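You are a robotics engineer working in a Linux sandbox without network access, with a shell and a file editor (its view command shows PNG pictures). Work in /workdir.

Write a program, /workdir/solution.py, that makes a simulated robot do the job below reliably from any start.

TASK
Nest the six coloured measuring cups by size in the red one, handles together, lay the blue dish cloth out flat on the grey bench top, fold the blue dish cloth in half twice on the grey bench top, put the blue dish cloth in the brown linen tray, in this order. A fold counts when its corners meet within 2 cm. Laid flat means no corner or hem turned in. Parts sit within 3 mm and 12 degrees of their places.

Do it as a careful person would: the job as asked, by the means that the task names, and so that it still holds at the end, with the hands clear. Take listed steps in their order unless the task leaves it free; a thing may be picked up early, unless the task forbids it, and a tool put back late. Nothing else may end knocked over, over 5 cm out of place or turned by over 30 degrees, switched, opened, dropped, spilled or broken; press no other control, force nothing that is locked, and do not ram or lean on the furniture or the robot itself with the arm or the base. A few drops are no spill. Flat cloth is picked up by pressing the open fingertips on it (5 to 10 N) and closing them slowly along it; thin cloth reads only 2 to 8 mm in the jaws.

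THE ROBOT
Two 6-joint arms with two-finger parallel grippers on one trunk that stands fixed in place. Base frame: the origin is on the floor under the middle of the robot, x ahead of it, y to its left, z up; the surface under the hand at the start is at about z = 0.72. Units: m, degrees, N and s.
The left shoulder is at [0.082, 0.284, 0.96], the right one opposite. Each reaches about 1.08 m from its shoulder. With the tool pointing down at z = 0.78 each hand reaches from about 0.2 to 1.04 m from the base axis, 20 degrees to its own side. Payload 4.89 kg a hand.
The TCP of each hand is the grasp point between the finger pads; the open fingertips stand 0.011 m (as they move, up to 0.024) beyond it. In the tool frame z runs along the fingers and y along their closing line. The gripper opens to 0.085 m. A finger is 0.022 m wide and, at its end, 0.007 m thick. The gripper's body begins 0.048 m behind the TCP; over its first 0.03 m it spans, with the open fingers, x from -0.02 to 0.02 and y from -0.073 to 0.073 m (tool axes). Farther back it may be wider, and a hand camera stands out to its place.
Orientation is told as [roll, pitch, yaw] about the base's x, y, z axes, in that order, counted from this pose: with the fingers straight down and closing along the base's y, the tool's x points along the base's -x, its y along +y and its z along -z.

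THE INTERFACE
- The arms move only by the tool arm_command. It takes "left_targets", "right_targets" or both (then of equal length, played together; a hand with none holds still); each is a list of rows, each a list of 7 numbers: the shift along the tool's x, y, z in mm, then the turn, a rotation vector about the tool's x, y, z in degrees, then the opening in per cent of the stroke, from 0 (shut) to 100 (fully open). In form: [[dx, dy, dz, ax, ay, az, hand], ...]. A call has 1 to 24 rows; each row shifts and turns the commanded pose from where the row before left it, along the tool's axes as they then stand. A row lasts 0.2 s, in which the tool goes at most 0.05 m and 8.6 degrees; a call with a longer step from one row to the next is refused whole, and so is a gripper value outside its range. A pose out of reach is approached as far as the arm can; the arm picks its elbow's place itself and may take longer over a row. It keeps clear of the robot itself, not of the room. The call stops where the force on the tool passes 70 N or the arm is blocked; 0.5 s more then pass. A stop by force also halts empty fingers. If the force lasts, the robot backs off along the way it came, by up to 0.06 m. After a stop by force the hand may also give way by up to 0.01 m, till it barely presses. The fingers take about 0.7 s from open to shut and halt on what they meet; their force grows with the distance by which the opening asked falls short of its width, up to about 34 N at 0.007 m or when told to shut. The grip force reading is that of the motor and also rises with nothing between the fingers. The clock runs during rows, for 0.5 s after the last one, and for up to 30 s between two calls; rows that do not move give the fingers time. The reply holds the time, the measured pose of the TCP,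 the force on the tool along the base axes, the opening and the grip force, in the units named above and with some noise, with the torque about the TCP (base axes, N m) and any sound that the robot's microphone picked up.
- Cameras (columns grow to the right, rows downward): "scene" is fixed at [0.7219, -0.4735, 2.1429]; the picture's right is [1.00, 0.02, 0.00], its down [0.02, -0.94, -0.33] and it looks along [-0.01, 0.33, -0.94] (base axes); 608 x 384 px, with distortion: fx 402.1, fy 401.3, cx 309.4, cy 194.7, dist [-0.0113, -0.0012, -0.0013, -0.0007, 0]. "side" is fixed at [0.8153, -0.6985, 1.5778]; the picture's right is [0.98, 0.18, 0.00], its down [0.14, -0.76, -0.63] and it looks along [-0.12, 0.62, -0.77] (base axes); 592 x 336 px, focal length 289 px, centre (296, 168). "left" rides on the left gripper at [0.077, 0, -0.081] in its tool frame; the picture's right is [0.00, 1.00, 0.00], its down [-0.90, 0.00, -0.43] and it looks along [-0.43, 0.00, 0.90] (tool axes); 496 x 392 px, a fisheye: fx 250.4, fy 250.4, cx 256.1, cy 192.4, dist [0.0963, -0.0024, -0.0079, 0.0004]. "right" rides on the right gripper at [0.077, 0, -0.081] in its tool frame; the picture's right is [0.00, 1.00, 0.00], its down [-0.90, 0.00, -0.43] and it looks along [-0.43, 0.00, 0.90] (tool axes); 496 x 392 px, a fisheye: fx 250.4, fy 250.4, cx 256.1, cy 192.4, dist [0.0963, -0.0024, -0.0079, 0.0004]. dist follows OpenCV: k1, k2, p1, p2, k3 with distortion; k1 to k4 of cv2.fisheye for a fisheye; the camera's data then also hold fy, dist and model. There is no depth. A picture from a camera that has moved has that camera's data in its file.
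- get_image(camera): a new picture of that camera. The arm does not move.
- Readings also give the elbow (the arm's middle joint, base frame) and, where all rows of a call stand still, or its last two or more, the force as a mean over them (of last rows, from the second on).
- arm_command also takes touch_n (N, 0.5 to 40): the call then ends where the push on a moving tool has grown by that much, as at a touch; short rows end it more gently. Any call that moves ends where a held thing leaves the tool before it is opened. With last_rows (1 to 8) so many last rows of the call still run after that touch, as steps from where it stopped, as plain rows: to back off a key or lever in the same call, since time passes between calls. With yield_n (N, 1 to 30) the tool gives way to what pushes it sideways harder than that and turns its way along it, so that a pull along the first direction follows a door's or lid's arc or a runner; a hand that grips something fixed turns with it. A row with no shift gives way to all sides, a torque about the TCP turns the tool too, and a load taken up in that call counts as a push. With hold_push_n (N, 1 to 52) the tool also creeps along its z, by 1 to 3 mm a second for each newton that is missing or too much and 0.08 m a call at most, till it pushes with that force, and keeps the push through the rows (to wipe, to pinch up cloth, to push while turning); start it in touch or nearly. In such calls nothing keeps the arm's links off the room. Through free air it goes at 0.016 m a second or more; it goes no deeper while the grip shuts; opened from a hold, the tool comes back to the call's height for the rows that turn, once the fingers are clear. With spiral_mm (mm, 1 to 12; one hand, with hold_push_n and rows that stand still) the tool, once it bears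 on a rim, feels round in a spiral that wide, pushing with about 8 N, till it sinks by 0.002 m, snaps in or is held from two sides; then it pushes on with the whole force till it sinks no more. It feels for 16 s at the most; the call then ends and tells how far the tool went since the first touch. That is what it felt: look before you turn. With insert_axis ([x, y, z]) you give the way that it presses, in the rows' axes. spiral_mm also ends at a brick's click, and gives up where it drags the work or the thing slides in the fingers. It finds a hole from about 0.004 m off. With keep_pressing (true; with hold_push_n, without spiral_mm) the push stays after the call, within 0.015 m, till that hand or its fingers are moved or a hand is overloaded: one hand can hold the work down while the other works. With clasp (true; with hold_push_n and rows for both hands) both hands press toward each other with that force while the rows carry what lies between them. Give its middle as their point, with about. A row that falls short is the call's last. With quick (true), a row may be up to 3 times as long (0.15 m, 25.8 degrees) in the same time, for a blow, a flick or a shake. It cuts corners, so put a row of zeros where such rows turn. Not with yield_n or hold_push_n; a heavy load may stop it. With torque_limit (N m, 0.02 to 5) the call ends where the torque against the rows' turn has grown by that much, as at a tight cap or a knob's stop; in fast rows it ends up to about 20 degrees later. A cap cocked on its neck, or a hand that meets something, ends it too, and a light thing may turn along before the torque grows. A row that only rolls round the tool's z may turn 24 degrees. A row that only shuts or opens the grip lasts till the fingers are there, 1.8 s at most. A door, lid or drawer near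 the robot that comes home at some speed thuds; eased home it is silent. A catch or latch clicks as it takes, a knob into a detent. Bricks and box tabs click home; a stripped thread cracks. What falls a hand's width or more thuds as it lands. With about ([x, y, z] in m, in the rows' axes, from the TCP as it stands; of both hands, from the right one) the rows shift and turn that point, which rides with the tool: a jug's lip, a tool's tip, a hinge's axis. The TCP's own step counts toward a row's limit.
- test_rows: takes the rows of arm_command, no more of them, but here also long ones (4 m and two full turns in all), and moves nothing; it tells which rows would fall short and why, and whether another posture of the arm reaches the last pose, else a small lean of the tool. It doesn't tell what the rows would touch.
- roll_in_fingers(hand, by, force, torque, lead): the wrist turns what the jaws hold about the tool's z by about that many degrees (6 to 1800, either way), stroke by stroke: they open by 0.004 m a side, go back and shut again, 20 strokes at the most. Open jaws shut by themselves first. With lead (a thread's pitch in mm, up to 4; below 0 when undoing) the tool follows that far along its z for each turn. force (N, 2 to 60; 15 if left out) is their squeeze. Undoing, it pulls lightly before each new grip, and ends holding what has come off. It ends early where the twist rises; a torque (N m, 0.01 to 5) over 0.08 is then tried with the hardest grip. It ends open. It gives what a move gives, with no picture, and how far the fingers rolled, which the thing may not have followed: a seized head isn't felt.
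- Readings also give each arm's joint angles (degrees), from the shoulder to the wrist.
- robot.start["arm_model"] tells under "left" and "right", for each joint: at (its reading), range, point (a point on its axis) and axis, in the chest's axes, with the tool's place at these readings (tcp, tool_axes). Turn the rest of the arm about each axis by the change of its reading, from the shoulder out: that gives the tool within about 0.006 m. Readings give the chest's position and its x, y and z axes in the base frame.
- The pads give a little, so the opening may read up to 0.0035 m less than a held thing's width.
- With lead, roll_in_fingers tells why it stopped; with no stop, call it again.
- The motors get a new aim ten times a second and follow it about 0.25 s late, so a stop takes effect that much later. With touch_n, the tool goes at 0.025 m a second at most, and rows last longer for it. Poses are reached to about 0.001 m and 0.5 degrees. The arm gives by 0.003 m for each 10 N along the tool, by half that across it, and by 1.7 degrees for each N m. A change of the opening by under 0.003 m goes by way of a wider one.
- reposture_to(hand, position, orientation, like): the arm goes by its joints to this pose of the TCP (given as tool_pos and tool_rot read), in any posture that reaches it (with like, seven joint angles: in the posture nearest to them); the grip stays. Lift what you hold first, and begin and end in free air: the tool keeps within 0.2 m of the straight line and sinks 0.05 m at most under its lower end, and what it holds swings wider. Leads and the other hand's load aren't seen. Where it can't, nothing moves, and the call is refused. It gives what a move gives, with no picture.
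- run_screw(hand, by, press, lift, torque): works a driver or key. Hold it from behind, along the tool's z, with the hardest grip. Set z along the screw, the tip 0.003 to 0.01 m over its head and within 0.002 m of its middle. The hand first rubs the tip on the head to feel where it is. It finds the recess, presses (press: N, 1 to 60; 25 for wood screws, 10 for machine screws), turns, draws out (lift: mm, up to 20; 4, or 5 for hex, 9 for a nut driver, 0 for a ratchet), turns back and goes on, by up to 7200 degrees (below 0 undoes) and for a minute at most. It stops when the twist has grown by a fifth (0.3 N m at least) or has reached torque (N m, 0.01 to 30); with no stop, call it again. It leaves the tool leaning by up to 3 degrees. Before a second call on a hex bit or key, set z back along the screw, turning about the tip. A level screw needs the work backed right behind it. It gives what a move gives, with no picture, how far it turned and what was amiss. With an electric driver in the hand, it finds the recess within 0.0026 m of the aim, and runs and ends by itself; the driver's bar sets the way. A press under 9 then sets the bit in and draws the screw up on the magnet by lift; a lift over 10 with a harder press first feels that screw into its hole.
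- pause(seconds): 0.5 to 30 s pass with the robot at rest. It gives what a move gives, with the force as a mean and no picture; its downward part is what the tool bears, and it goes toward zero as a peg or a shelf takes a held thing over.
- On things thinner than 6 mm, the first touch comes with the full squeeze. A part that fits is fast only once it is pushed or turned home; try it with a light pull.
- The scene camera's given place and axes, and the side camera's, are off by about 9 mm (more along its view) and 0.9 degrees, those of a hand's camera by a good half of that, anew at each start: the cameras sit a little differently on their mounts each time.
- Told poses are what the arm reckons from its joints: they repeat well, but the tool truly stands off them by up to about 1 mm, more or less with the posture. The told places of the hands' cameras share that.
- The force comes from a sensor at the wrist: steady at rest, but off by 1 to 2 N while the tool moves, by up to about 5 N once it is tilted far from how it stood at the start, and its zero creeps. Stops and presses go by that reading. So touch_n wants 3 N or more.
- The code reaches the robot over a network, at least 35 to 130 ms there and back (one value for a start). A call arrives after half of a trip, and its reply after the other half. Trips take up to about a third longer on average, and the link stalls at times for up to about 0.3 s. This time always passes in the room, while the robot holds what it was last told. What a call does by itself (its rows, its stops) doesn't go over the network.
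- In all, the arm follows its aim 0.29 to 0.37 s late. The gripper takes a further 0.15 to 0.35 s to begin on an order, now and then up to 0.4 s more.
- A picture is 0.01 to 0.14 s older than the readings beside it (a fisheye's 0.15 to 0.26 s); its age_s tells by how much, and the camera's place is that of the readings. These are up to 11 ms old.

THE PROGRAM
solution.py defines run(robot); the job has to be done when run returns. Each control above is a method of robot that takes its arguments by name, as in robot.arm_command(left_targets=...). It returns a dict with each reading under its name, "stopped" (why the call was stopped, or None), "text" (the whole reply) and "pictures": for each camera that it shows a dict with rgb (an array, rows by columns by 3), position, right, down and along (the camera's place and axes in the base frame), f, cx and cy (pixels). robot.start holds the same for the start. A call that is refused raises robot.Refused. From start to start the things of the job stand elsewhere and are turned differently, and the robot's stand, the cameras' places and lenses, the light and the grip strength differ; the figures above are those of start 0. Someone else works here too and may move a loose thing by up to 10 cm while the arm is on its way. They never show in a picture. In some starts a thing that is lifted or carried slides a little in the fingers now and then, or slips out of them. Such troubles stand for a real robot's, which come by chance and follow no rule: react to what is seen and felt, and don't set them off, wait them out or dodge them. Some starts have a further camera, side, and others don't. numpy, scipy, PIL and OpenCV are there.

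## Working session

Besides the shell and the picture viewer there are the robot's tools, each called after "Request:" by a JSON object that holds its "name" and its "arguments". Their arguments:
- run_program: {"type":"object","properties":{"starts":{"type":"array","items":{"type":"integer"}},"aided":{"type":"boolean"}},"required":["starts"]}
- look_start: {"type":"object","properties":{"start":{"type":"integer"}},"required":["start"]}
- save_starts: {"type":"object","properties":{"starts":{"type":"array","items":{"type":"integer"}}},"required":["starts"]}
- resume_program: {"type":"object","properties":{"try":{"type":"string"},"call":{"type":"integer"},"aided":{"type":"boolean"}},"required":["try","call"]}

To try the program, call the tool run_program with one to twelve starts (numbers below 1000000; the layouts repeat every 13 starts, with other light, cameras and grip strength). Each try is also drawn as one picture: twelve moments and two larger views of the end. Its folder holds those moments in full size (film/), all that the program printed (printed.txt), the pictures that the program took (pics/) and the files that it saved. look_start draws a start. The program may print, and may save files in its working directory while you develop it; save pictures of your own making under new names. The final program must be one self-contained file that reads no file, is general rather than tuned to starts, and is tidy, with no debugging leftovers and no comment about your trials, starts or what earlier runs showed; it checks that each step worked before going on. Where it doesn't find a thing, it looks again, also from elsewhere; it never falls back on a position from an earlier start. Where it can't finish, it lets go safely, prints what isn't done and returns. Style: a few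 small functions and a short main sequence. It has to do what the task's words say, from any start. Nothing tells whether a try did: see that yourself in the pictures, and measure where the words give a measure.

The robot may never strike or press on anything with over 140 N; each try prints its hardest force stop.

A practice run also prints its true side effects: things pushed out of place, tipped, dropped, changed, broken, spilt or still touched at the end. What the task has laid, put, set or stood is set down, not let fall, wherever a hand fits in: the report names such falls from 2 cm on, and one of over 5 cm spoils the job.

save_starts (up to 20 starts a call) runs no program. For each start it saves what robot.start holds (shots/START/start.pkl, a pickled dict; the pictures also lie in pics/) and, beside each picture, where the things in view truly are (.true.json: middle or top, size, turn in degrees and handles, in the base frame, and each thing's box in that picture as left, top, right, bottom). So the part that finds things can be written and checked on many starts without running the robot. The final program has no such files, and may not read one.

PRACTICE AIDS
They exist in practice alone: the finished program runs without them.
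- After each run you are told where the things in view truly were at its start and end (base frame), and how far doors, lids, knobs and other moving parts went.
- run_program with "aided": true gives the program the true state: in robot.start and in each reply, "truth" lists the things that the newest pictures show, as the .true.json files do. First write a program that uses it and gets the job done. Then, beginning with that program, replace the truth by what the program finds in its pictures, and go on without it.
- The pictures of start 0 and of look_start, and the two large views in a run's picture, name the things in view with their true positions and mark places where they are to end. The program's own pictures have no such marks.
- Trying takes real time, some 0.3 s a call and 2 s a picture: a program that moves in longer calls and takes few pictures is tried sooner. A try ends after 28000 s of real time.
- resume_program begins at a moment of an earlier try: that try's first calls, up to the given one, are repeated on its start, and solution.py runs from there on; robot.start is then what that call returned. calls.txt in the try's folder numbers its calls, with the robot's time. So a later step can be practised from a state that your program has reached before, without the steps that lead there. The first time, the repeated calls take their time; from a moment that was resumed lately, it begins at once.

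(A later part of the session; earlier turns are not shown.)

View /workdir/view/a.png

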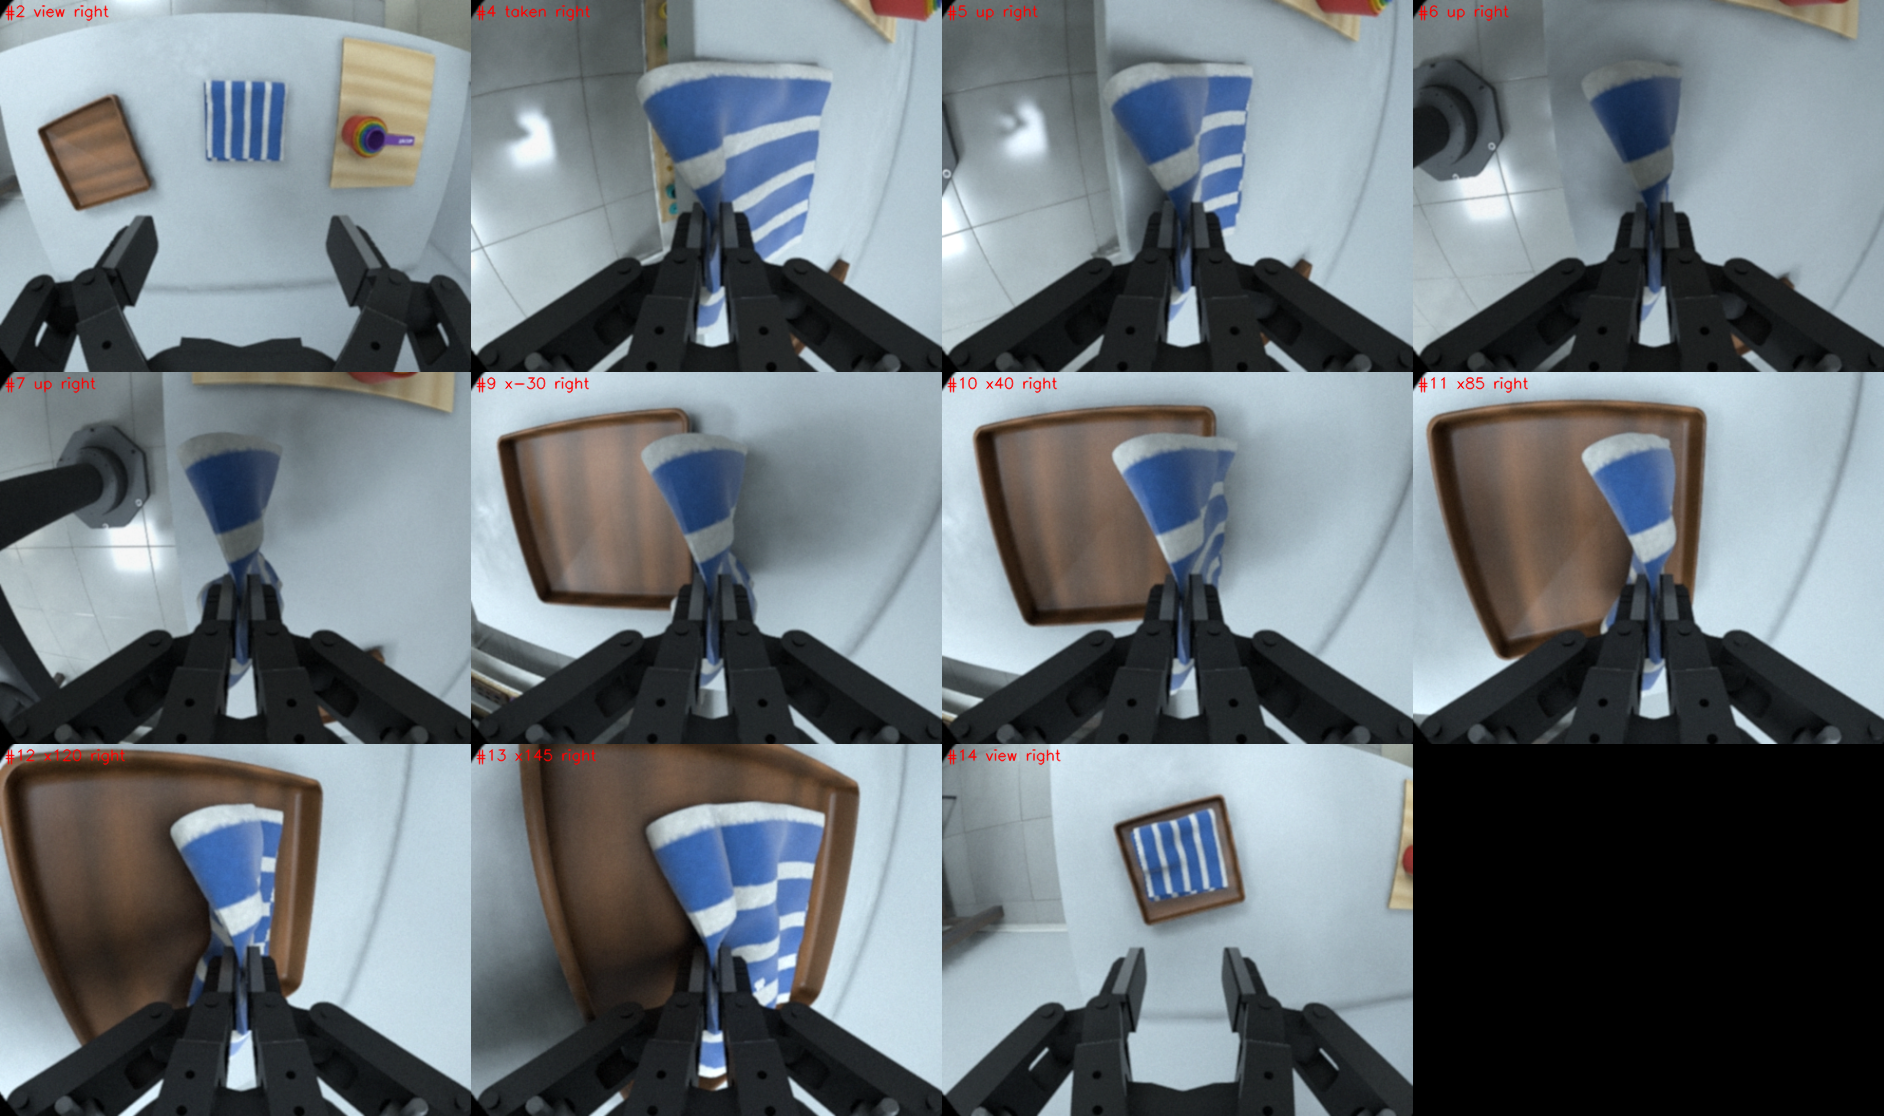

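```bash
cd /workdir
cat src/cloth_do.py src/flat.py src/main.py
```

```text
# A pinch: where the fingers meet, the way from the outer to the inner finger, the gap to start from and, for a
# pinch that closes along a hem, the way that the cloth lies. A hold is two pinches with the cloth's length between.
Grip = namedtuple("Grip", "pos inward gap body")
Hold = namedtuple("Hold", "grips length worth hem")
ALONG, OUT, IN = 0, 1, -1              # two hands close along their line, or across it with the cameras out or in
CORNER_GAP, HEM_GAP = 0.05, 0.044
P = dict(a=0.012, b=0.012, gap=0.042, force=7, rows=8, taut=0.015, wider=0.004, rforce=6, inset=0.029, end=0.04, lean=30, widen=1.075)


def tip_pose(place, rot, gap):
    """The TCP's position with the fingertips' lowest edge at a place."""
    return place + 0.011 * abs(rot[2, 0]) * UP - tip_reach(gap) * rot[:, 2]


def reached(hand, place, rot, gap):
    """The waypoint that has the fingertips at a place, leaning forward as far as the arm needs."""
    for angle in range(0, 61, 2):
        tilted = turn([0, 1, 0], -angle) @ rot
        if stretch(hand, tip_pose(place, tilted, gap), tilted) < FULL_STRETCH:
            break
    return tip_pose(place, tilted, gap), tilted, gap


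def pair(middle, yaw, span, facing, lean=0.0, gap=0.0):
    """A waypoint for each hand, with the fingertips that far apart on a line across the heading yaw."""
    ahead, side = heading(yaw), heading(yaw + 90)
    splay = np.clip((0.22 - span) * 155, 0, 18) * abs(facing) * (span > 0)
    return {h: reached(h, middle + OUTWARD[h] * span / 2 * side,
                       turn(side, -lean) @ turn(ahead, -OUTWARD[h] * splay) @ down(yaw - 90 * OUTWARD[h] * facing), gap)
            for h in HANDS}


def swing(start, yaw, end, span, facing, lean=0.0, gap=0.0):
    """The waypoints that take a pair from start, where it is turned by yaw, to end, where it is square to the bench."""
    return [pair(start + (end - start) * t, yaw * (1 - t), span, facing, lean * t * t, gap)
            for t in np.linspace(0, 1, 3 + int(abs(yaw) / 12))]


def together(points, hands=HANDS):
    return {h: [p[h] for p in points] for h in hands}


def holding(rig):
    """The hands that are shut on something as thin as the cloth."""
    return [h for h in HANDS if rig.gap[h] < 0.001 and 0.0006 < rig.width(h) < 0.022]


def shifted(rig, hand, shift):
    """The waypoint that far from where a hand is, leaned as far as the arm needs."""
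    pos = rig.pos(hand) + shift
    return pos, leaned(hand, pos, rig.rot(hand)), None


def carry(rig, points, step, hands=HANDS):
    """Takes the cloth through these waypoints; tells whether the hands still have it."""
    return not rig.move(together(points, hands), step=step) and holding(rig) == list(hands)


def let_go(rig):
    """Opens the fingers and takes both hands up."""
    rig.move({h: [(None, None, HEM_GAP), *STILL, shifted(rig, h, 0.09 * UP)] for h in HANDS}, step=0.03)


def corner_grip(corner, hem):
    along, body = corner.hems[hem], corner.hems[1 - hem]
    return Grip(corner.pos + (P['a'] + P['gap']) * along + P['b'] * body, along, P['gap'], body)


def edge_grip(place, inward):
    return Grip(place + P['inset'] * inward, inward, HEM_GAP, None)


def start_of(grip):
    """Where a pinch begins: a corner is drawn in towards the inner finger, which stays in place."""
    return grip.pos - grip.inward * grip.gap / 2 * (grip.body is not None)


def corner_holds(corners):
    """Holds on two corners that are the ends of one hem."""
    for (a, b), hem in itertools.product(itertools.combinations(corners, 2), (0, 1)):
        way, span = unit(b.pos - a.pos), np.linalg.norm(b.pos - a.pos)
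        if (0.27 < span < SIDE + 0.015 and min(a.hems[hem] @ way, -b.hems[hem] @ way) > 0.8
                and a.hems[1 - hem] @ b.hems[1 - hem] > 0.5 and (a.kind == b.kind) == (hem == 0)):
            yield Hold((corner_grip(a, hem), corner_grip(b, hem)), SIDE - 2 * (P['a'] + P['gap']) + P['taut'],
                       4 + 10 * (min(a.fit, 0.95) + min(b.fit, 0.95) - 1.9) + 25 * min(span - 0.315, 0), None)


def hem_holds(top, corners):
    """Holds on a corner and on a place farther along one of its hems."""
    for corner, hem in itertools.product(corners, (0, 1)):
        first = edge_grip(corner.pos + (P['inset'] - 0.015) * corner.hems[hem], corner.hems[1 - hem])
        for length, spot in trace_hem(top, corner, hem):
            yield Hold((first, edge_grip(spot.pos, spot.hems[1 - hem])), min(length - 0.02, 0.28),
                       1.2 + 6 * np.linalg.norm(spot.pos - corner.pos) + 14 * min(corner.fit - 0.95, 0), hem)


def tip_holds(top, corners):
    """Holds on two places where the outline sticks out."""
    tips = [(edge_grip(place, inward), 1.05 - bluntness) for place, inward, bluntness in find_tips(top)]
    tips += [(edge_grip(c.pos, unit(c.hems.sum(axis=0))), c.fit) for c in corners]
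    for (a, first), (b, second) in itertools.combinations(tips, 2):
        span = np.linalg.norm(a.pos - b.pos)
        yield Hold((a, b), 0.28, (first + second) / 2 + 3 * min(span, 0.24) - 4 * max(span - SIDE, 0), None)


def pinch_axes(hand, grip, yaw, bench):
    """The tool axes near a yaw with which a hand can make this pinch, the most upright first."""
    rot = down(yaw + wrap(2 * (bearing(grip.inward) + 90 - yaw)) / 2)
    for lean in (0, 8, -8, 16, -16, 24, -24):
        tilted = turn(grip.inward, lean) @ rot
        pos = tip_pose(start_of(grip), tilted, grip.gap)
        if reaches(hand, pos + 0.04 * UP, tilted) and bench.room(pos, tilted, grip.gap) > 0:
            yield abs(lean), (pos, tilted, grip.gap)


def plan_pinches(grips, yaw, facing, bench):
    """The poses from which both hands make their pinches, or None if they can't."""
    options = [list(pinch_axes(h, grips[h], yaw - 60 * OUTWARD[h] * facing, bench)) for h in HANDS]
    for left, right in sorted(itertools.product(*options), key=lambda both: both[0][0] + both[1][0]):
        poses = {"left": left[1], "right": right[1]}
        if room_between(poses) > 0.004:
            return poses


Plan = namedtuple("Plan", "hold grips poses middle yaw span facing away")


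def choose_plan(holds, bench, missed, released, last_hem):
    """The most promising hold that the arms can take, rather not one like the last or where pinches have missed."""
    ways = []
    for hold in holds:
        for left, right in itertools.permutations(hold.grips):
            yaw = wrap(bearing(left.pos - right.pos) - 90)
            behind = (left.inward + right.inward if left.body is None else left.body) @ heading(yaw) < 0
            again = (sum(np.linalg.norm(grip.pos - place) < 0.025 for grip in hold.grips for place in missed)
                     + all(any(np.linalg.norm(grip.pos - place) < 0.07 for place in released) for grip in hold.grips)
                     + (hold.hem is not None and hold.hem == last_hem))
            if abs(yaw) < 110 and np.linalg.norm(left.pos - right.pos) > 0.12:
                ways.append((hold.worth + 0.3 * behind - abs(yaw) / 500 - 0.4 * again, hold, left, right, yaw, behind))
    for _, hold, left, right, yaw, behind in sorted(ways, key=lambda way: -way[0]):
        grips, facing = {"left": left, "right": right}, OUT if left.body is None else ALONG
        middle, span = (left.pos + right.pos) / 2, min(np.linalg.norm(left.pos - right.pos), hold.length)
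        poses = plan_pinches(grips, yaw, facing, bench)
        if poses and all(room_between(lifted) > 0 and all(reaches(h, *lifted[h][:2]) for h in HANDS)
                         for lifted in swing(middle + 0.18 * UP, yaw, bench.at(middle[0], 0.3), span, facing)):
            return Plan(hold, grips, poses, middle, yaw, span, facing, behind or facing == OUT)


def come_down(rig, poses):
    """Brings the open fingertips from above to just over these poses."""
    high = {h: (pos + 0.12 * UP, leaned(h, pos + 0.12 * UP, rot), gap) for h, (pos, rot, gap) in poses.items()}
    rig.move(together([high, *[{h: (pos + z * UP, rot, gap) for h, (pos, rot, gap) in poses.items()} for z in (0.04, 0.006)]], poses))


def pinch(rig, shifts, force=7):
    """Presses the open fingertips on the cloth and closes them, shifting each hand that far; tells whether all caught it."""
    n = P['rows']
    rig.move({h: STILL * 3 + [(rig.pos(h) + shift * np.clip((i - 1) / n, 0, 1), None, rig.gap[h] * max(1 - i / n, 0))
                              for i in range(1, n + 2)] + STILL * 2 for h, shift in shifts.items()}, hold_push_n=force)
    say('pinch', {h: (rig.width(h), round(rig.pos(h)[2], 4)) for h in shifts}, rig.now['time_s'], rig.now['stopped'])
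    REC['w'] = [rig.width(h) for h in HANDS]
    if holding(rig) == list(shifts):
        pressed = {h: [(rig.pos(h) + 0.004 * UP, None, None)] for h in shifts}
        rig.move({h: [shifted(rig, h, 0.05 * UP)] + STILL for h in shifts}, step=0.02)
        REC['w2'] = [rig.width(h) for h in HANDS]
        if holding(rig) == list(shifts):
            return True
        rig.move(pressed)
    return False


def turn_in(rig, middle, yaw, facing, gap):
    """Takes both hands high over a place, and turns them there like a pair with that yaw."""
    over = middle + 0.2 * UP
    rig.move(together(swing(over, yaw, over + 0.05 * UP, 0.3, facing, gap=gap)[::-1]))


def pull_taut(rig, span, most, ease):
    """Parts the hands until the cloth between them is taut; gives the distance to keep, which is that much less."""
    if span < most - 0.005:
        before = rig.pos("left")[1] - rig.pos("right")[1]
        stopped = rig.move({h: [(rig.pos(h) + [0, OUTWARD[h] * (most - span) / 2, 0], None, None)] for h in HANDS},
                           step=0.003, touch_n=3)
        span += rig.pos("left")[1] - rig.pos("right")[1] - before - ease * bool(stopped)
        say('taut', span, stopped)
    return span


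def spread_open(rig):
    """Opens the pinches while pressing lightly, so that the outer fingers smooth the corners out."""
    gap, side = P['gap'] + P['wider'], unit(level(rig.pos("left") - rig.pos("right")))
    rig.move({h: STILL * 2 + [(rig.pos(h) + side * OUTWARD[h] * gap / 2 * min((i - 1) / 6, 1), None, gap * min(i / 6, 1))
                              for i in range(1, 8)] for h in HANDS}, hold_push_n=P['rforce'])
    rig.move({h: [shifted(rig, h, 0.09 * UP)] for h in HANDS})


def laying_path(plan, edge):
    """The x and height of the hands on the way from where the cloth hangs free to where it lies."""
    if plan.facing != ALONG:
        return [(edge + 0.08, 0.42), (edge - 0.05, 0.42), (edge - 0.05, 0.25), (edge + 0.12, 0.13), (edge + 0.39, 0.02)]
    if plan.away:
        far = max(edge + 0.335, 0.84)
        return [(edge + 0.05, 0.37), (edge - 0.04, 0.36), (edge - 0.04, 0.27), (edge + 0.12, 0.19), (far - 0.06, 0.05), (far, 0.006)]
    near = max(edge + 0.03, 0.5)
    return [(near + 0.38, 0.37), (near + 0.38, 0.34), (near + 0.08, 0.08), (near, 0.006)]


def haul(rig, bench):
    """Lets the cloth hang from the hand that has it, draws it out along the lane and lets it go."""
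    for _ in range(3):
        if hands := holding(rig):
            rig.move({h: [shifted(rig, h, 0.1 * UP)] + ([] if h in hands else [(PARK[h], down(), HEM_GAP)]) for h in HANDS})
            span = np.linalg.norm(rig.pos("left") - rig.pos("right")) * (len(hands) - 1)
            path = ((0.06, 0.46), (0.2, 0.2), (0.46, 0.02))
            if carry(rig, [pair(bench.at(bench.edge + x, height), 0, span, OUT) for x, height in path], 0.04, hands):
                break
    let_go(rig)


def lay(rig, bench, plan):
    """Spans the pinched cloth between the hands, lets it hang and lays it along the lane; tells whether they kept it."""
    aside = (0.28 - plan.hold.length) / 2 * plan.facing * (1 if plan.grips["left"] is plan.hold.grips[0] else -1)
    path = [bench.at(*point) + [0, aside, 0] for point in laying_path(plan, bench.edge)]
    if not carry(rig, swing(plan.middle + 0.18 * UP, plan.yaw, path[0], plan.span - 0.005, plan.facing), 0.04):
        return False
    span = pull_taut(rig, plan.span - 0.005, plan.hold.length, 0.012)
    return holding(rig) == list(HANDS) and carry(rig, [pair(point, 0, span, plan.facing) for point in path[1:]], 0.035)


def open_further(rig, bench, plan):
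    """Carries out a plan; gives the places where pinches missed and those where the cloth was let go."""
    turn_in(rig, plan.middle, plan.yaw, plan.facing, HEM_GAP)
    come_down(rig, plan.poses)
    if pinch(rig, {h: grip.pos - start_of(grip) for h, grip in plan.grips.items()}) and not lay(rig, bench, plan):
        haul(rig, bench)
        return [], []
    missed = [grip.pos for h, grip in plan.grips.items() if h not in holding(rig)]
    released = [level(rig.pos(h) + 0.024 * rig.rot(h)[:, 2]) + BENCH_Z * UP for h in HANDS if not missed]
    REC['done'] = not missed
    spread_open(rig) if plan.facing == ALONG else let_go(rig)
    return missed, released


def fetch(rig, bench, top, missed):
    """Takes the cloth with one hand, by a tip or else by its middle, and hauls it into the lane; gives where that missed."""
    middle = top.body[np.linalg.norm(top.body - top.body.mean(axis=0), axis=1).argmin()]
    grips = [edge_grip(place, inward) for place, inward, _ in find_tips(top)] + [Grip(middle, heading(yaw), 0.07, None) for yaw in (0, 90)]
    grips.sort(key=lambda grip: sum(np.linalg.norm(grip.pos - place) < 0.025 for place in missed))
    for grip, hand in itertools.product(grips, HANDS[::-1]):
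        for _, pose in pinch_axes(hand, grip, -60 * OUTWARD[hand], bench):
            rig.move({h: [(PARK[h], down(), HEM_GAP)] for h in HANDS})
            come_down(rig, {hand: pose})
            caught = pinch(rig, {hand: np.zeros(3)})
            say('FETCH', hand, grip.pos, caught)
            haul(rig, bench)
            return [] if caught else [grip.pos]
    raise Stuck("the cloth lies where no hand gets at it")


Fault = namedtuple("Fault", "pos inward depth")       # where the cloth's outline may be a fold, and how much is missing there


def box_corners(box):
    """The near left, near right, far right and far left corner of a box."""
    hems = [np.array([a * heading(box.yaw), b * heading(box.yaw + 90)]) for a, b in ((1, -1), (1, 1), (-1, 1), (-1, -1))]
    return [Spot(box.middle - np.array([box.depth, box.width]) / 2 @ both, both, None, 0) for both in hems]


def short_chords(body, box):
    """Both ends of the lines across the cloth that are too short."""
    for yaw, station in itertools.product((box.yaw, box.yaw + 90), np.linspace(-0.135, 0.135, 5)):
        along, across, _ = ((body - box.middle) @ turn(UP, yaw)).T
        chord = along[np.abs(across - station) < 0.004]
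        low, high = chord.min(initial=0), chord.max(initial=0)
        CH.append(int(1000 * (high - low)))
        if high - low < SIDE - 0.0115:
            for end, way in ((low, 1), (high, -1)):
                yield Fault(box.middle + turn(UP, yaw) @ [end, station, 0], way * heading(yaw), SIDE - high + low)


def survey(rig, bench, box):
    """Looks closely at the four quarters of the open cloth; gives its corners and the places where it may be turned in."""
    ring, tips, body = [], [], []
    for corner in box_corners(box):
        view = rig.look(bench.nearer_hand(corner.pos), corner.pos + 0.04 * corner.hems.sum(axis=0), 0.27)
        body.append(quarter_points(view, corner))
        corner = closer_corner(view, corner) or corner
        offsets, inward = (body[-1] - corner.pos) @ corner.hems.T, unit(corner.hems.sum(axis=0))
        ring.append(corner._replace(pos=corner.pos + offsets[offsets.max(axis=1) < 0.065].min(axis=0, initial=0.03) @ corner.hems))
        depth = ((body[-1] - corner.pos) @ inward).min(initial=0.06)
        tips.append(Fault(corner.pos + depth * inward, inward, max(depth, 0.01 * (corner.kind is None))))
    kinds = [corner.kind for corner in ring]
    least = 0.0075 if kinds.count(0) == kinds.count(1) == 2 else 0.005
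    CH.clear()
    faults = list(short_chords(np.vstack(body), box)) + [tip for tip in tips if tip.depth > least]
    surveyed(rig, ring, tips, faults)
    return ring, faults


def stroke_out(rig, bench, fault):
    """Pins the cloth with one finger and sweeps the other outward just above it, which turns back what stands up there."""
    pin, hand = fault.pos + (fault.depth + 0.02) * fault.inward, bench.nearer_hand(fault.pos)
    for stroke in np.minimum(2 * fault.depth + np.array([0.03, 0.018]), STROKE):
        for _, (_, rot, _) in pinch_axes(hand, Grip(pin, fault.inward, stroke, fault.inward), -45 * OUTWARD[hand], bench):
            rot = turn(np.cross(UP, fault.inward), 2.5) @ rot
            inner = rot[:, 1] * np.sign(rot[:, 1] @ fault.inward)
            path = [(tip_pose(pin - gap / 2 * inner, rot, gap), rot, gap) for gap in np.linspace(0.008, stroke, 13)]
            rig.go(other(hand), PARK[other(hand)], down())
            come_down(rig, {hand: path[0]})
            rig.move({hand: STILL * 4 + jaws_first([(pos + 0.006 * UP, rot, gap) for pos, rot, gap in path])}, hold_push_n=5)
            say('stroke', hand, fault.pos[:2].round(3), round(bearing(fault.inward)), stroke, rig.width(hand), rig.now['time_s'])
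            return rig.move({hand: [shifted(rig, hand, 0.1 * UP)]})
    say('nostroke', fault.pos)


def turn_over(rig, bench, ring):
    """Bites the near hem at the bench's edge, lets the cloth hang and lays it out with its other face up."""
    path = [(0.07, 0.2, 10), (0.05, 0.37, 0), (-0.04, 0.36, 0), (-0.04, 0.27, 0), (0.11, 0.18, -15),
            (0.24, 0.06, -LEAN), *[(0.29, 0.011, -LEAN)] * 3]
    hem = bench.at(bench.edge - OVERHANG)
    slide_end(rig, *end_of(ring[:2]), hem, 0.06)
    span = take_end(rig, hem, 0, HEM_SPAN, IN)
    if not carry(rig, [pair(bench.at(bench.edge + x, height), 0, span, IN, lean) for x, height, lean in path], 0.03):
        raise Spoilt("the cloth has slipped from a hand")
    slip_out(rig, 0.04 * heading(0) + 0.01 * UP)
    say('FLIPPED', rig.now['time_s'])


def lies_open(top, least):
    box = outline_box(top)
    return top.area > least * SIDE ** 2 and box.filled > 0.87 and max(box.depth, box.width) < SIDE + 0.035


def touch_up(rig, bench, top):
    """Strokes out what is turned in, on either face of the open cloth; gives its corners if that makes it flat."""
    left, turns = np.inf, 0
    for _ in range(16):
        box = outline_box(top)
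        shown(top, [], None, 'open')
        if top.body[:, 0].min() < bench.edge + 0.016:
            slide_end(rig, *end_of(box_corners(box)[:1:-1]), bench.at(bench.edge + SIDE + 0.03), -0.06)
        else:
            ring, faults = survey(rig, bench, box)
            depths = [fault.depth for fault in faults]
            if max(depths, default=0) < (0.0095 if left < np.inf else 0.001):
                return ring
            if sum(depths) < 0.75 * left and max(depths) < 0.04:
                left = sum(depths)
                for fault in sorted(faults, key=lambda fault: -fault.pos[1]):
                    stroke_out(rig, bench, fault)
            elif turns < 3 and ring[0].fit * ring[1].fit > 0.7:
                left, turns = np.inf, turns + 1
                turn_over(rig, bench, ring)
            else:
                return None
        top = see_cloth(rig, bench, bench.at(bench.edge + 0.2))
        if not lies_open(top, 0.8):
            return None


def lay_flat(rig, bench):
    """Hangs and lays the cloth, by ever better holds, till it lies flat; gives its corners."""
    missed, released, hem, best = [], [], None, 0
    for _ in range(24):
        top = see_cloth(rig, bench, bench.at(bench.edge + 0.22))
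        if lies_open(top, 0.935 if top.area > 1.02 * best else 0.8):
            if ring := touch_up(rig, bench, top):
                return ring
            top, best = see_cloth(rig, bench, bench.at(bench.edge + 0.22)), 0
        best = max(best, top.area)
        # A hem that has just been let go of may lie rolled over, and its fold then looks like the hem itself.
        corners = [c._replace(fit=c.fit - 0.05 * any(np.linalg.norm(c.pos - p) < 0.1 for p in released)) for c in find_corners(top)]
        plan = choose_plan([*corner_holds(corners), *hem_holds(top, corners), *tip_holds(top, corners)], bench, missed, released, hem)
        shown(top, corners, plan, 'p')
        failed, released = open_further(rig, bench, plan) if plan else (fetch(rig, bench, top, missed), [])
        missed, hem = (missed + failed, hem) if failed else ([], plan and plan.hold.hem)
    raise Stuck("the cloth isn't laid flat")


STEPS = ("nest the cups", "lay the cloth out flat", "fold it twice", "put it in the tray")


def do_job(rig):
    """Does the steps in their order, and tells after each how many stand done."""
    bench = Bench(rig)
    told(rig, bench)
    nest_cups(rig, bench)
    say('NESTED', rig.now['time_s'])
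    for _ in range(4):
        try:
            yield 1
            corners = lay_flat(rig, bench)
            yield 2
            square = fold_twice(rig, bench, corners)
            yield 3
            put_in_tray(rig, bench, square)
            yield 4
            return
        except Spoilt as why:
            print(f"Once more, since {why}.")
            say('SPOILT', why, rig.now['time_s'])
            haul(rig, bench)
    raise Stuck("the cloth keeps coming undone")


def run(robot):
    rig, done = Rig(robot), 0
    try:
        for done in do_job(rig):
            pass
    except (Stuck, robot.Refused) as why:
        print(f"Stopped, since {why}. Not done: {', '.join(STEPS[done:])}.")
    let_go(rig)
    rig.move({h: [(PARK[h], down(), None)] for h in HANDS})
```

```bash
cd /workdir; cat src/cloth_see.py src/bench.py src/cam.py; cat mk.sh st.sh src/expA.py src/expM.py
```

```text
SIDE = 0.333                           # the cloth's side
PERIOD, WHITE_HEM = 0.0393, 0.01       # of its stripes; the one along a hem is white, the opposite one blue
CELL = 0.002                           # grain of the top views
HEM_STEP = 0.015
Spot = namedtuple("Spot", "pos hems kind fit")         # on the cloth's outline; hems: along the stripes, then across them


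def stripes(across):
    """How blue the cloth is at this distance from the hem that has a blue stripe."""
    return np.clip((0.0128 - np.abs((across + 0.0042 + PERIOD / 2) % PERIOD - PERIOD / 2)) / 0.004 + 0.5, 0, 1)


def blueness(rgb):
    """From 0 to 1 for each pixel: how much it has the blue of the cloth."""
    logs = np.log(rgb.astype(np.float32) + 6)
    logs -= np.median(logs[::4, ::4].reshape(-1, 3) - logs[::4, ::4, 1].reshape(-1, 1), axis=0)
    tint = np.minimum(logs[..., 2] - logs[..., 0], 3.0 * (logs[..., 1] - logs[..., 0]))
    return np.clip((cv2.GaussianBlur(tint, (0, 0), 0.5) - 0.15) / 0.42, 0, 1)


def disc(radius):
    size = 2 * int(round(radius / CELL)) + 1
    return cv2.getStructuringElement(cv2.MORPH_ELLIPSE, (size, size))


class TopView:
    """The cloth as seen from straight above, on a grid round a point of the bench."""

    def __init__(self, view, middle, reach=0.32):
        count = int(reach / CELL)
        self.origin = np.asarray(middle, float) - [count * CELL, count * CELL, 0]
        self.points = self.place(np.stack(np.mgrid[:2 * count + 1, :2 * count + 1], -1))
        blue = view.sample(self.points, blueness(view.rgb))
        solid = cv2.morphologyEx((blue > 0.6).astype(np.uint8), cv2.MORPH_OPEN, np.ones((2, 2), np.uint8))
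        labels, count = ndimage.label(cv2.morphologyEx(solid, cv2.MORPH_CLOSE, disc(0.014)))
        sizes = np.bincount(labels.ravel(), minlength=2)[1:]
        self.mask = ndimage.binary_fill_holes(labels == 1 + sizes.argmax())
        self.blue = blue * cv2.dilate(self.mask.astype(np.uint8), disc(0.024))
        self.soft = cv2.GaussianBlur(self.blue, (0, 0), 0.6)
        self.area = self.mask.sum() * CELL ** 2
        self.body = self.points[self.mask]

    def place(self, cells):
        cells = np.asarray(cells, float)
        return self.origin + np.concatenate([cells * CELL, np.zeros_like(cells[..., :1])], -1)

    def at(self, points, image):
        return value_at(image, (np.asarray(points) - self.origin)[..., 1::-1] / CELL)


def weave(along, across, kind):
    """How blue the flat cloth is at these distances from the two hems of a corner."""
    inside = ramp(np.minimum(along, SIDE - along), 0.004) * ramp(np.minimum(across, SIDE - across), 0.004)
    return inside * stripes(SIDE - across if kind else across)


def corner_window(along, across):
    near = (np.minimum(along, across) > -0.028) & (np.maximum(along, across) < 0.075) & (along + across < 0.095)
    return near * (0.4 + (np.hypot(along, across) < 0.04))


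def fit_patch(top, spot, run, window):
    """Fits a spot that lies this far along and across the stripes from its corner; a fit of 1 is perfect."""
    along, across = np.meshgrid(*[np.arange(-0.027, 0.075, CELL)] * 2)
    weight = window(along, across)
    along, across, weight = (v[weight > 0] for v in (along, across, weight))
    blue = weave(along + run[0], across + run[1], spot.kind)

    def misfit(x):
        first, second = spot.hems @ turn(UP, -np.degrees(x[2]))
        return top.at(spot.pos + level(x) + along[:, None] * first + across[:, None] * second, top.soft) - blue

    x, left = solve(misfit, np.zeros(3), 0.5, (np.zeros(3), np.array([150.0, 150.0, 1.0])), rounds=6)
    return Spot(spot.pos + level(x), spot.hems @ turn(UP, -np.degrees(x[2])), spot.kind,
                1 - np.average(left ** 2, weights=weight) / 0.25)


def trace_hem(top, corner, hem):
    """Follows one hem from a corner for as long as it lies open on the bench; gives (length, spot) pairs."""
    def window(*offsets):
        return (np.abs(offsets[hem]) < 0.02) * (np.abs(offsets[1 - hem] - 0.014) < 0.03)

    spot, trace, misses = corner, [], 0
    for length in np.arange(HEM_STEP, SIDE - 0.01, HEM_STEP):
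        ahead = spot._replace(pos=spot.pos + HEM_STEP * spot.hems[hem])
        spot = fit_patch(top, ahead, np.eye(2)[hem] * length, window)
        if spot.fit > 0.84 and spot.hems[hem] @ ahead.hems[hem] > 0.96:
            trace.append((length, spot))
            misses = 0
        elif (misses := misses + 1) > 2:
            break
        else:
            spot = ahead
    return trace


def find_corners(top, least=0.8):
    """The corners that lie open on the bench, best first."""
    rows, cols = np.nonzero(top.mask)
    padded = np.pad(top.blue, 60)[rows.min():rows.max() + 121, cols.min():cols.max() + 121][::2, ::2]
    offsets = np.stack(np.mgrid[-22:23, -22:23], -1) * 2 * CELL
    scores, guesses = [], []
    for angle, kind, side in itertools.product(range(0, 360, 6), (0, 1), (90, -90)):
        hems = np.array([heading(angle), heading(angle + side)])
        along, across = np.moveaxis(offsets @ hems[:, :2].T, 2, 0)
        blue, weight = weave(along, across, kind).astype(np.float32), corner_window(along, across).astype(np.float32)
        error = (cv2.matchTemplate(padded ** 2, weight, cv2.TM_CCORR) + np.sum(weight * blue ** 2)
                 - 2 * cv2.matchTemplate(padded, weight * blue, cv2.TM_CCORR))
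        scores.append(1 - error / weight.sum() / 0.25)
        guesses.append((hems, kind, 0))
    best, which = np.max(scores, axis=0), np.argmax(scores, axis=0)
    peaks = np.argwhere((best == ndimage.maximum_filter(best, 9)) & (best > least - 0.15))
    rough = [Spot(top.place(2 * cell + [rows.min() - 16, cols.min() - 16]), *guesses[which[tuple(cell)]]) for cell in peaks]
    corners = []
    for corner in sorted((fit_patch(top, spot, (0, 0), corner_window) for spot in rough), key=lambda c: -c.fit):
        if corner.fit > least and all(np.linalg.norm(corner.pos - c.pos) > 0.05 for c in corners):
            corners.append(corner)
    return corners


def find_tips(top):
    """The points where the cloth's outline sticks out, as (place, direction into the cloth, bluntness)."""
    outline = max(cv2.findContours(top.mask.astype(np.uint8), cv2.RETR_EXTERNAL, cv2.CHAIN_APPROX_NONE)[0], key=len)
    cells = outline[:, 0, ::-1]
    window = disc(0.05).astype(np.float32)
    cover = cv2.filter2D(top.mask.astype(np.float32), -1, window / window.sum())[cells[:, 0], cells[:, 1]]
    tips = []
    for i in np.argsort(cover):
        place = top.place(cells[i])
        if cover[i] < 0.52 and all(np.linalg.norm(place - tip[0]) > 0.06 for tip in tips):
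            near = top.body[np.linalg.norm(top.body - place, axis=1) < 0.055]
            tips.append((place, unit(near.mean(axis=0) - place), cover[i]))
    return tips


def closer_corner(view, corner):
    """A corner as a close look shows it, or None."""
    def window(along, across):
        return (np.minimum(along, across) > -0.01) * (np.maximum(along, across) < 0.055) * (np.maximum(along, across) > 0.02)

    top = TopView(view, level(corner.pos) + (BENCH_Z + 0.002) * UP, 0.12)
    for spot in find_corners(top, 0.72) if top.area > 0.002 else []:
        if np.linalg.norm(spot.pos - corner.pos) < 0.04 and spot.hems.sum(axis=0) @ corner.hems.sum(axis=0) > 1.8:
            return fit_patch(top, spot, (0, 0), window)


def see_corner(rig, bench, corner):
    """A corner from close above, or None."""
    hand = bench.nearer_hand(corner.pos)
    for distance in (0.25, 0.3):
        if spot := closer_corner(rig.look(hand, corner.pos + 0.02 * corner.hems.sum(axis=0), distance), corner):
            return spot
        hand = other(hand) if abs(corner.pos[1]) < 0.1 else hand


def quarter_points(view, corner):
    """The points of the open cloth in the quarter that has this corner. Its white is a little warmer than the bench's grey."""
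    points = corner.pos + np.stack(np.meshgrid(*[np.arange(-0.03, 0.17, 0.001)] * 2), -1) @ corner.hems
    logs = np.log(cv2.GaussianBlur(view.rgb.astype(np.float32), (0, 0), 0.8) + 6)
    warmth, blue = view.sample(points, logs[..., 0] - logs[..., 2]), view.sample(points, blueness(view.rgb)) > 0.5
    white = (np.abs(warmth - np.percentile(warmth[55:130, 55:130], 90)) < 0.028) & (ndimage.distance_transform_edt(~blue) < 14)
    light, square = view.sample(points, logs[..., 2]), np.ones((5, 5), np.uint8)
    cloth = ((blue | white) & (light > np.median(light[55:130, 55:130]) - 0.7)).astype(np.uint8)
    cloth = cv2.morphologyEx(cv2.morphologyEx(cloth, cv2.MORPH_CLOSE, square), cv2.MORPH_OPEN, square)
    labels = ndimage.label(cloth)[0]
    return points[labels == 1 + np.bincount(labels.ravel(), minlength=2)[1:].argmax()]


def see_cloth(rig, bench, aim):
    """A top view of the cloth, from over the place where it is expected or else from over where it shows."""
    detours = [bench.at(bench.edge + 0.2), bench.tray.middle, bench.at(bench.edge + 0.45), bench.cups]
    for _ in range(8):
        aim = level(aim) + (BENCH_Z + 0.001) * UP
        view = rig.look("right", aim - [0.02, 0, 0], 0.5)
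        top = TopView(view, aim)
        if top.area > 0.06 * SIDE ** 2:
            middle = (top.body.min(axis=0) + top.body.max(axis=0)) / 2
            if np.linalg.norm(middle - aim) < 0.09:
                bench.update(Colours(view))
                return top
            aim = middle
        elif detours:
            aim = detours.pop(0)
    raise Stuck("the cloth is nowhere in sight")


BENCH_Z, EDGE_TRIM = 0.72, 0.005
TRAY_SIDE, TRAY_WALL, TRAY_FLOOR = 0.22, 0.03, 0.005
BOARD_HALF, BOARD_HEIGHT = 0.17, 0.012
Tray = namedtuple("Tray", "middle yaw")


def bench_grid(xs, ys, height=0.0, cell=0.002):
    x, y = np.meshgrid(np.arange(*xs, cell), np.arange(*ys, cell), indexing="ij")
    return np.stack([x, y, np.full(x.shape, BENCH_Z + height)], axis=-1)


def find_edge(colours, low, high):
    """The x of the bench top's near edge, between these two, or None: a sharp step between grey bands, all along the picture."""
    _, y, height = colours.view.pos - BENCH_Z * UP
    grid = bench_grid((low, high), (y - height / 2, y + height / 2), cell=height / 250)
    strips = np.log(cv2.blur(colours.view.sample(grid, colours.rgb), (15, 1)) + 1)
    grey = ndimage.minimum_filter1d(colours.view.sample(grid, (colours.vivid < 0.25).astype(np.float32)), 21, axis=0)
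    bands = ndimage.median_filter(strips, (9, 1, 1))
    sharp = np.linalg.norm(strips[9:-5] - strips[5:-9], axis=2)
    lasting = np.linalg.norm(bands[14:] - bands[:-14], axis=2)
    clear = np.percentile(np.minimum(sharp, 1.2 * lasting) * grey[7:-7], 45, axis=1)
    return grid[7 + clear.argmax(), 0, 0] + EDGE_TRIM if clear.max() > 0.04 else None


def wooden_patches(colours, edge, height):
    """The brown patches on the bench, each as its points at that height."""
    grid = bench_grid((edge + 0.01, edge + 0.62), (-0.68, 0.55), height)
    brown = colours.view.sample(grid, colours.like(25, 26, 0.22).astype(np.float32)) > 0.5
    labels, count = ndimage.label(ndimage.binary_fill_holes(cv2.morphologyEx(brown.astype(np.uint8), cv2.MORPH_OPEN, np.ones((3, 3)))))
    return [grid[labels == label] for label in np.nonzero(np.bincount(labels.ravel()) > 4000)[0] if label]


def find_tray(colours, edge, limit):
    """The tray by its rim, right of y = limit, or None. The far sides count: the near ones show with their wall."""
    for points in sorted(wooden_patches(colours, edge, TRAY_WALL), key=lambda patch: patch[:, 1].mean()):
        _, sides, angle = cv2.minAreaRect(points[:, :2].astype(np.float32))
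        if points[:, 1].mean() < limit and all(-0.015 < side - TRAY_SIDE < 0.035 for side in sides):
            yaw = wrap(4 * angle) / 4
            middle = (BENCH_Z + TRAY_FLOOR) * UP
            for axis in (heading(yaw), heading(yaw + 90)):
                low, high = np.min(points @ axis), np.max(points @ axis)
                share = ramp(colours.view.pos @ axis - (low + high) / 2, 0.3)
                middle = middle + axis * (share * (low + TRAY_SIDE / 2) + (1 - share) * (high - TRAY_SIDE / 2))
            return Tray(middle, yaw)


def find_board(colours, edge, tray):
    """The middle of the board's side that faces the tray, or None."""
    for points in wooden_patches(colours, edge, 0):
        xs = np.unique(points[:, 0])
        if points[:, 1].min() > tray.middle[1] + TRAY_SIDE and xs[-1] - xs[0] > 1.8 * BOARD_HALF:
            ys = np.array([points[points[:, 0] == x, 1].min() for x in xs])
            return np.array([xs[0] + BOARD_HALF, np.percentile(ys, 25), BENCH_Z])


class Bench:
    """The bench top's near edge, the tray, and the lane for the cloth between the tray and the cups' board."""

    def __init__(self, rig):
        self.edge = self.tray = self.board = self.nest = None
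        for aim in ((0.47, -0.15), (0.56, -0.08), (0.51, 0.0), (0.6, -0.2), (0.45, -0.3), (0.7, -0.1)):
            colours = Colours(rig.look("right", np.array([*aim, BENCH_Z]), 0.5))
            if not self.edge and (rough := find_edge(colours, 0.28, 0.68)):
                closer = Colours(rig.look("right", np.array([rough + 0.02, -0.05, BENCH_Z]), 0.24))
                self.edge = find_edge(closer, rough - 0.03, rough + 0.035)
                say('EDGE', rough, self.edge)
            elif self.edge and self.update(colours):
                return
        raise Stuck("the bench, its board and the tray can't be made out")

    def update(self, colours):
        """Takes over what this picture shows of the tray and the board; tells whether both are known."""
        self.tray = find_tray(colours, self.edge, 0 if self.board is None else self.board[1] - 0.1) or self.tray
        board = self.tray and find_board(colours, self.edge, self.tray)
        self.board = self.board if board is None else board
        return self.board is not None

    @property
    def cups(self):
        return self.board + [0.04, 0.2, 0.04]

    @property
    def lane(self):
        turned = np.radians(self.tray.yaw)
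        return (self.board[1] + self.tray.middle[1] + TRAY_SIDE / 2 * (np.cos(turned) + abs(np.sin(turned)))) / 2

    def at(self, x, height=0.0):
        return np.array([x, self.lane, BENCH_Z + height])

    def nearer_hand(self, place):
        return HANDS[int(place[1] < self.lane)]

    def room(self, pos, rot, gap):
        """How clear a hand that closes at this pose is of the tray's wall, the cups and their board, and of the near edge."""
        fingers = np.vstack([finger_points(pos, rot, opening) for opening in np.linspace(0, gap, 6)])
        balls = np.r_[np.c_[fingers, np.zeros(len(fingers))], np.c_[pos + HAND_BALLS[2:, :3] @ rot.T, HAND_BALLS[2:, 3]]]
        off = np.abs((balls[:, :3] - self.tray.middle) @ turn(UP, self.tray.yaw))[:, :2].max(axis=1)
        tray = np.maximum(np.abs(off - TRAY_SIDE / 2 + 0.004) - 0.004, balls[:, 2] - BENCH_Z - TRAY_WALL)
        x, y, z = (balls[:, :3] - self.board).T
        board = np.max([np.abs(x) - BOARD_HALF, -y, z - BOARD_HEIGHT], axis=0)
        things = np.min([tray, board, cup_distance(self.nest, balls[:, :3]) - 0.005], axis=0)
        return min((things - balls[:, 3]).min(), fingers[::4, 0].min() - self.edge + 0.006)


class View:
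    """One picture with its camera."""

    def __init__(self, picture):
        self.rgb = np.asarray(picture["rgb"])
        self.pos = np.array(picture["position"], float)
        axes = np.array([picture["right"], picture["down"], picture["along"]], float).T
        self.axes = Rot.from_matrix(axes).as_matrix()
        self.focal = np.array([picture["f"], picture.get("fy", picture["f"])], float)
        self.centre = np.array([picture["cx"], picture["cy"]], float)
        self.dist = np.array(picture.get("dist", np.zeros(5)), float)
        self.fisheye = picture.get("model") == "fisheye"

    def pixels(self, points):
        """Where points of the base frame show in the picture."""
        q = (np.asarray(points, float) - self.pos) @ self.axes
        k = self.dist
        if self.fisheye:
            r = np.maximum(np.hypot(q[..., 0], q[..., 1]), 1e-9)
            t = np.minimum(np.arctan2(r, q[..., 2]), 1.45)
            t2 = t * t
            flat = q[..., :2] * (t * (1 + t2 * (k[0] + t2 * (k[1] + t2 * (k[2] + t2 * k[3])))) / r)[..., None]
        else:
            x, y = (q[..., i] / np.maximum(q[..., 2], 1e-3) for i in (0, 1))
            r2 = np.minimum(x * x + y * y, 2.5)
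            gain = 1 + r2 * (k[0] + r2 * (k[1] + r2 * k[4]))
            flat = np.stack([x * gain + 2 * k[2] * x * y + k[3] * (r2 + 2 * x * x),
                             y * gain + k[2] * (r2 + 2 * y * y) + 2 * k[3] * x * y], -1)
        return flat * self.focal + self.centre

    def rays(self, pixels):
        """Directions in the base frame of these pixels."""
        pixels = np.asarray(pixels, float)
        matrix = np.array([[self.focal[0], 0, self.centre[0]], [0, self.focal[1], self.centre[1]], [0, 0, 1]])
        undo = cv2.fisheye.undistortPoints if self.fisheye else cv2.undistortPoints
        flat = undo(pixels.reshape(-1, 1, 2), matrix, self.dist).reshape(-1, 2)
        q = np.c_[flat, np.ones(len(flat))]
        q /= np.linalg.norm(q, axis=1, keepdims=True)
        return (q @ self.axes.T).reshape(*pixels.shape[:-1], 3)

    def on_plane(self, pixels, z):
        """The points at height z that these pixels show."""
        rays = self.rays(pixels)
        return self.pos + rays * ((z - self.pos[2]) / np.minimum(rays[..., 2:], -1e-3))

    def sample(self, points, image=None):
        """The picture's values at a grid of points; black outside the picture."""
        uv = self.pixels(points).astype(np.float32)
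        return cv2.remap(self.rgb if image is None else image, uv[..., 0], uv[..., 1], cv2.INTER_LINEAR)
#!/bin/bash
# mk.sh extra files...  -> solution.py ; lib0.py
cd /workdir
CORE="src/base.py src/cam.py src/reach.py src/calib.py src/eyes.py src/cup_see.py src/bench.py src/cup_do.py src/cloth_see.py src/cloth_do.py src/fold.py src/flat.py"
cat $CORE > lib0.py
cat $CORE "$@" > solution.py
python -c "import ast;ast.parse(open('solution.py').read())"
python lint.py
#!/bin/bash
# st.sh rundirs: compact story of a try
for d in "$@"; do echo "== $d"; awk '/^NESTED/{on=1} on' $d/out.txt | grep -v '^ \|^pinch\|^taut\|^TAB\|^CN\|^Type\|^$' | python -c "
import sys,re
out=[]
for l in sys.stdin:
    l=l.rstrip(); w=l.split()
    if w[0]=='SEE':
        if w[3]=='box': continue
        m=re.search(r'facing (-?\d)',l)
        out.append('%s%s:%d%s'%(w[3][0],w[1],float(w[7])*100,{'0':'C','1':'H'}.get(m[1],'') if m else ''))
    elif w[0]=='CLOSE': out.append('[%s t%d %s]'%(w[1],float(w[2]),' '.join(w[-5:])))
    elif w[0]=='stroke': out.append('s')
    elif w[0]=='nostroke': out.append('NOs')
    elif w[0]=='FLIPPED': out.append('FLIP')
    elif w[0]=='PH':
        if w[2] in('fold1','fold2','staged','tray'): out.append('%s%s=%s'%(w[2],w[1],l.split('|')[-1].split()[0]))
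    elif w[0]=='BOX': continue
    elif w[0]=='FLAT': out.append('\n  FLAT'+l[4:l.index('err')])
    elif w[0]=='!!SHORT': out.append('!!(%s %s)'%(w[1],w[2]))
    else: out.append(l[:70]+'\n ')
print(' '.join(out))
"; done

_see = see_cloth
def see_cloth(rig, bench, aim):
    if rig.now['time_s'] > 900: raise Stuck('time')
    return _see(rig, bench, aim)
_run = run
def run(robot):
    try: _run(robot)
    except Exception:
        import traceback; say('CRASH', traceback.format_exc()); print('CRASH')

G = run.__globals__
G['Bench'].__init__ = lambda self, rig: self.__dict__.update(true_bench(rig).__dict__)
G['nest_cups'] = lambda rig, bench: None
G['see_corner'] = lambda rig, bench, c: rig.look(HANDS[int(c.pos[1] < bench.lane)], c.pos, 0.25) and c
G['closer_corner'] = lambda view, c: c._replace(kind=int(c.hems.sum(0)[0] > 0))
G['folded_box'] = lambda rig, bench, aim, width, near=0: rig.look('right', aim, 0.5) and Box(aim, 0, 0.17, 0.16, 1)
```

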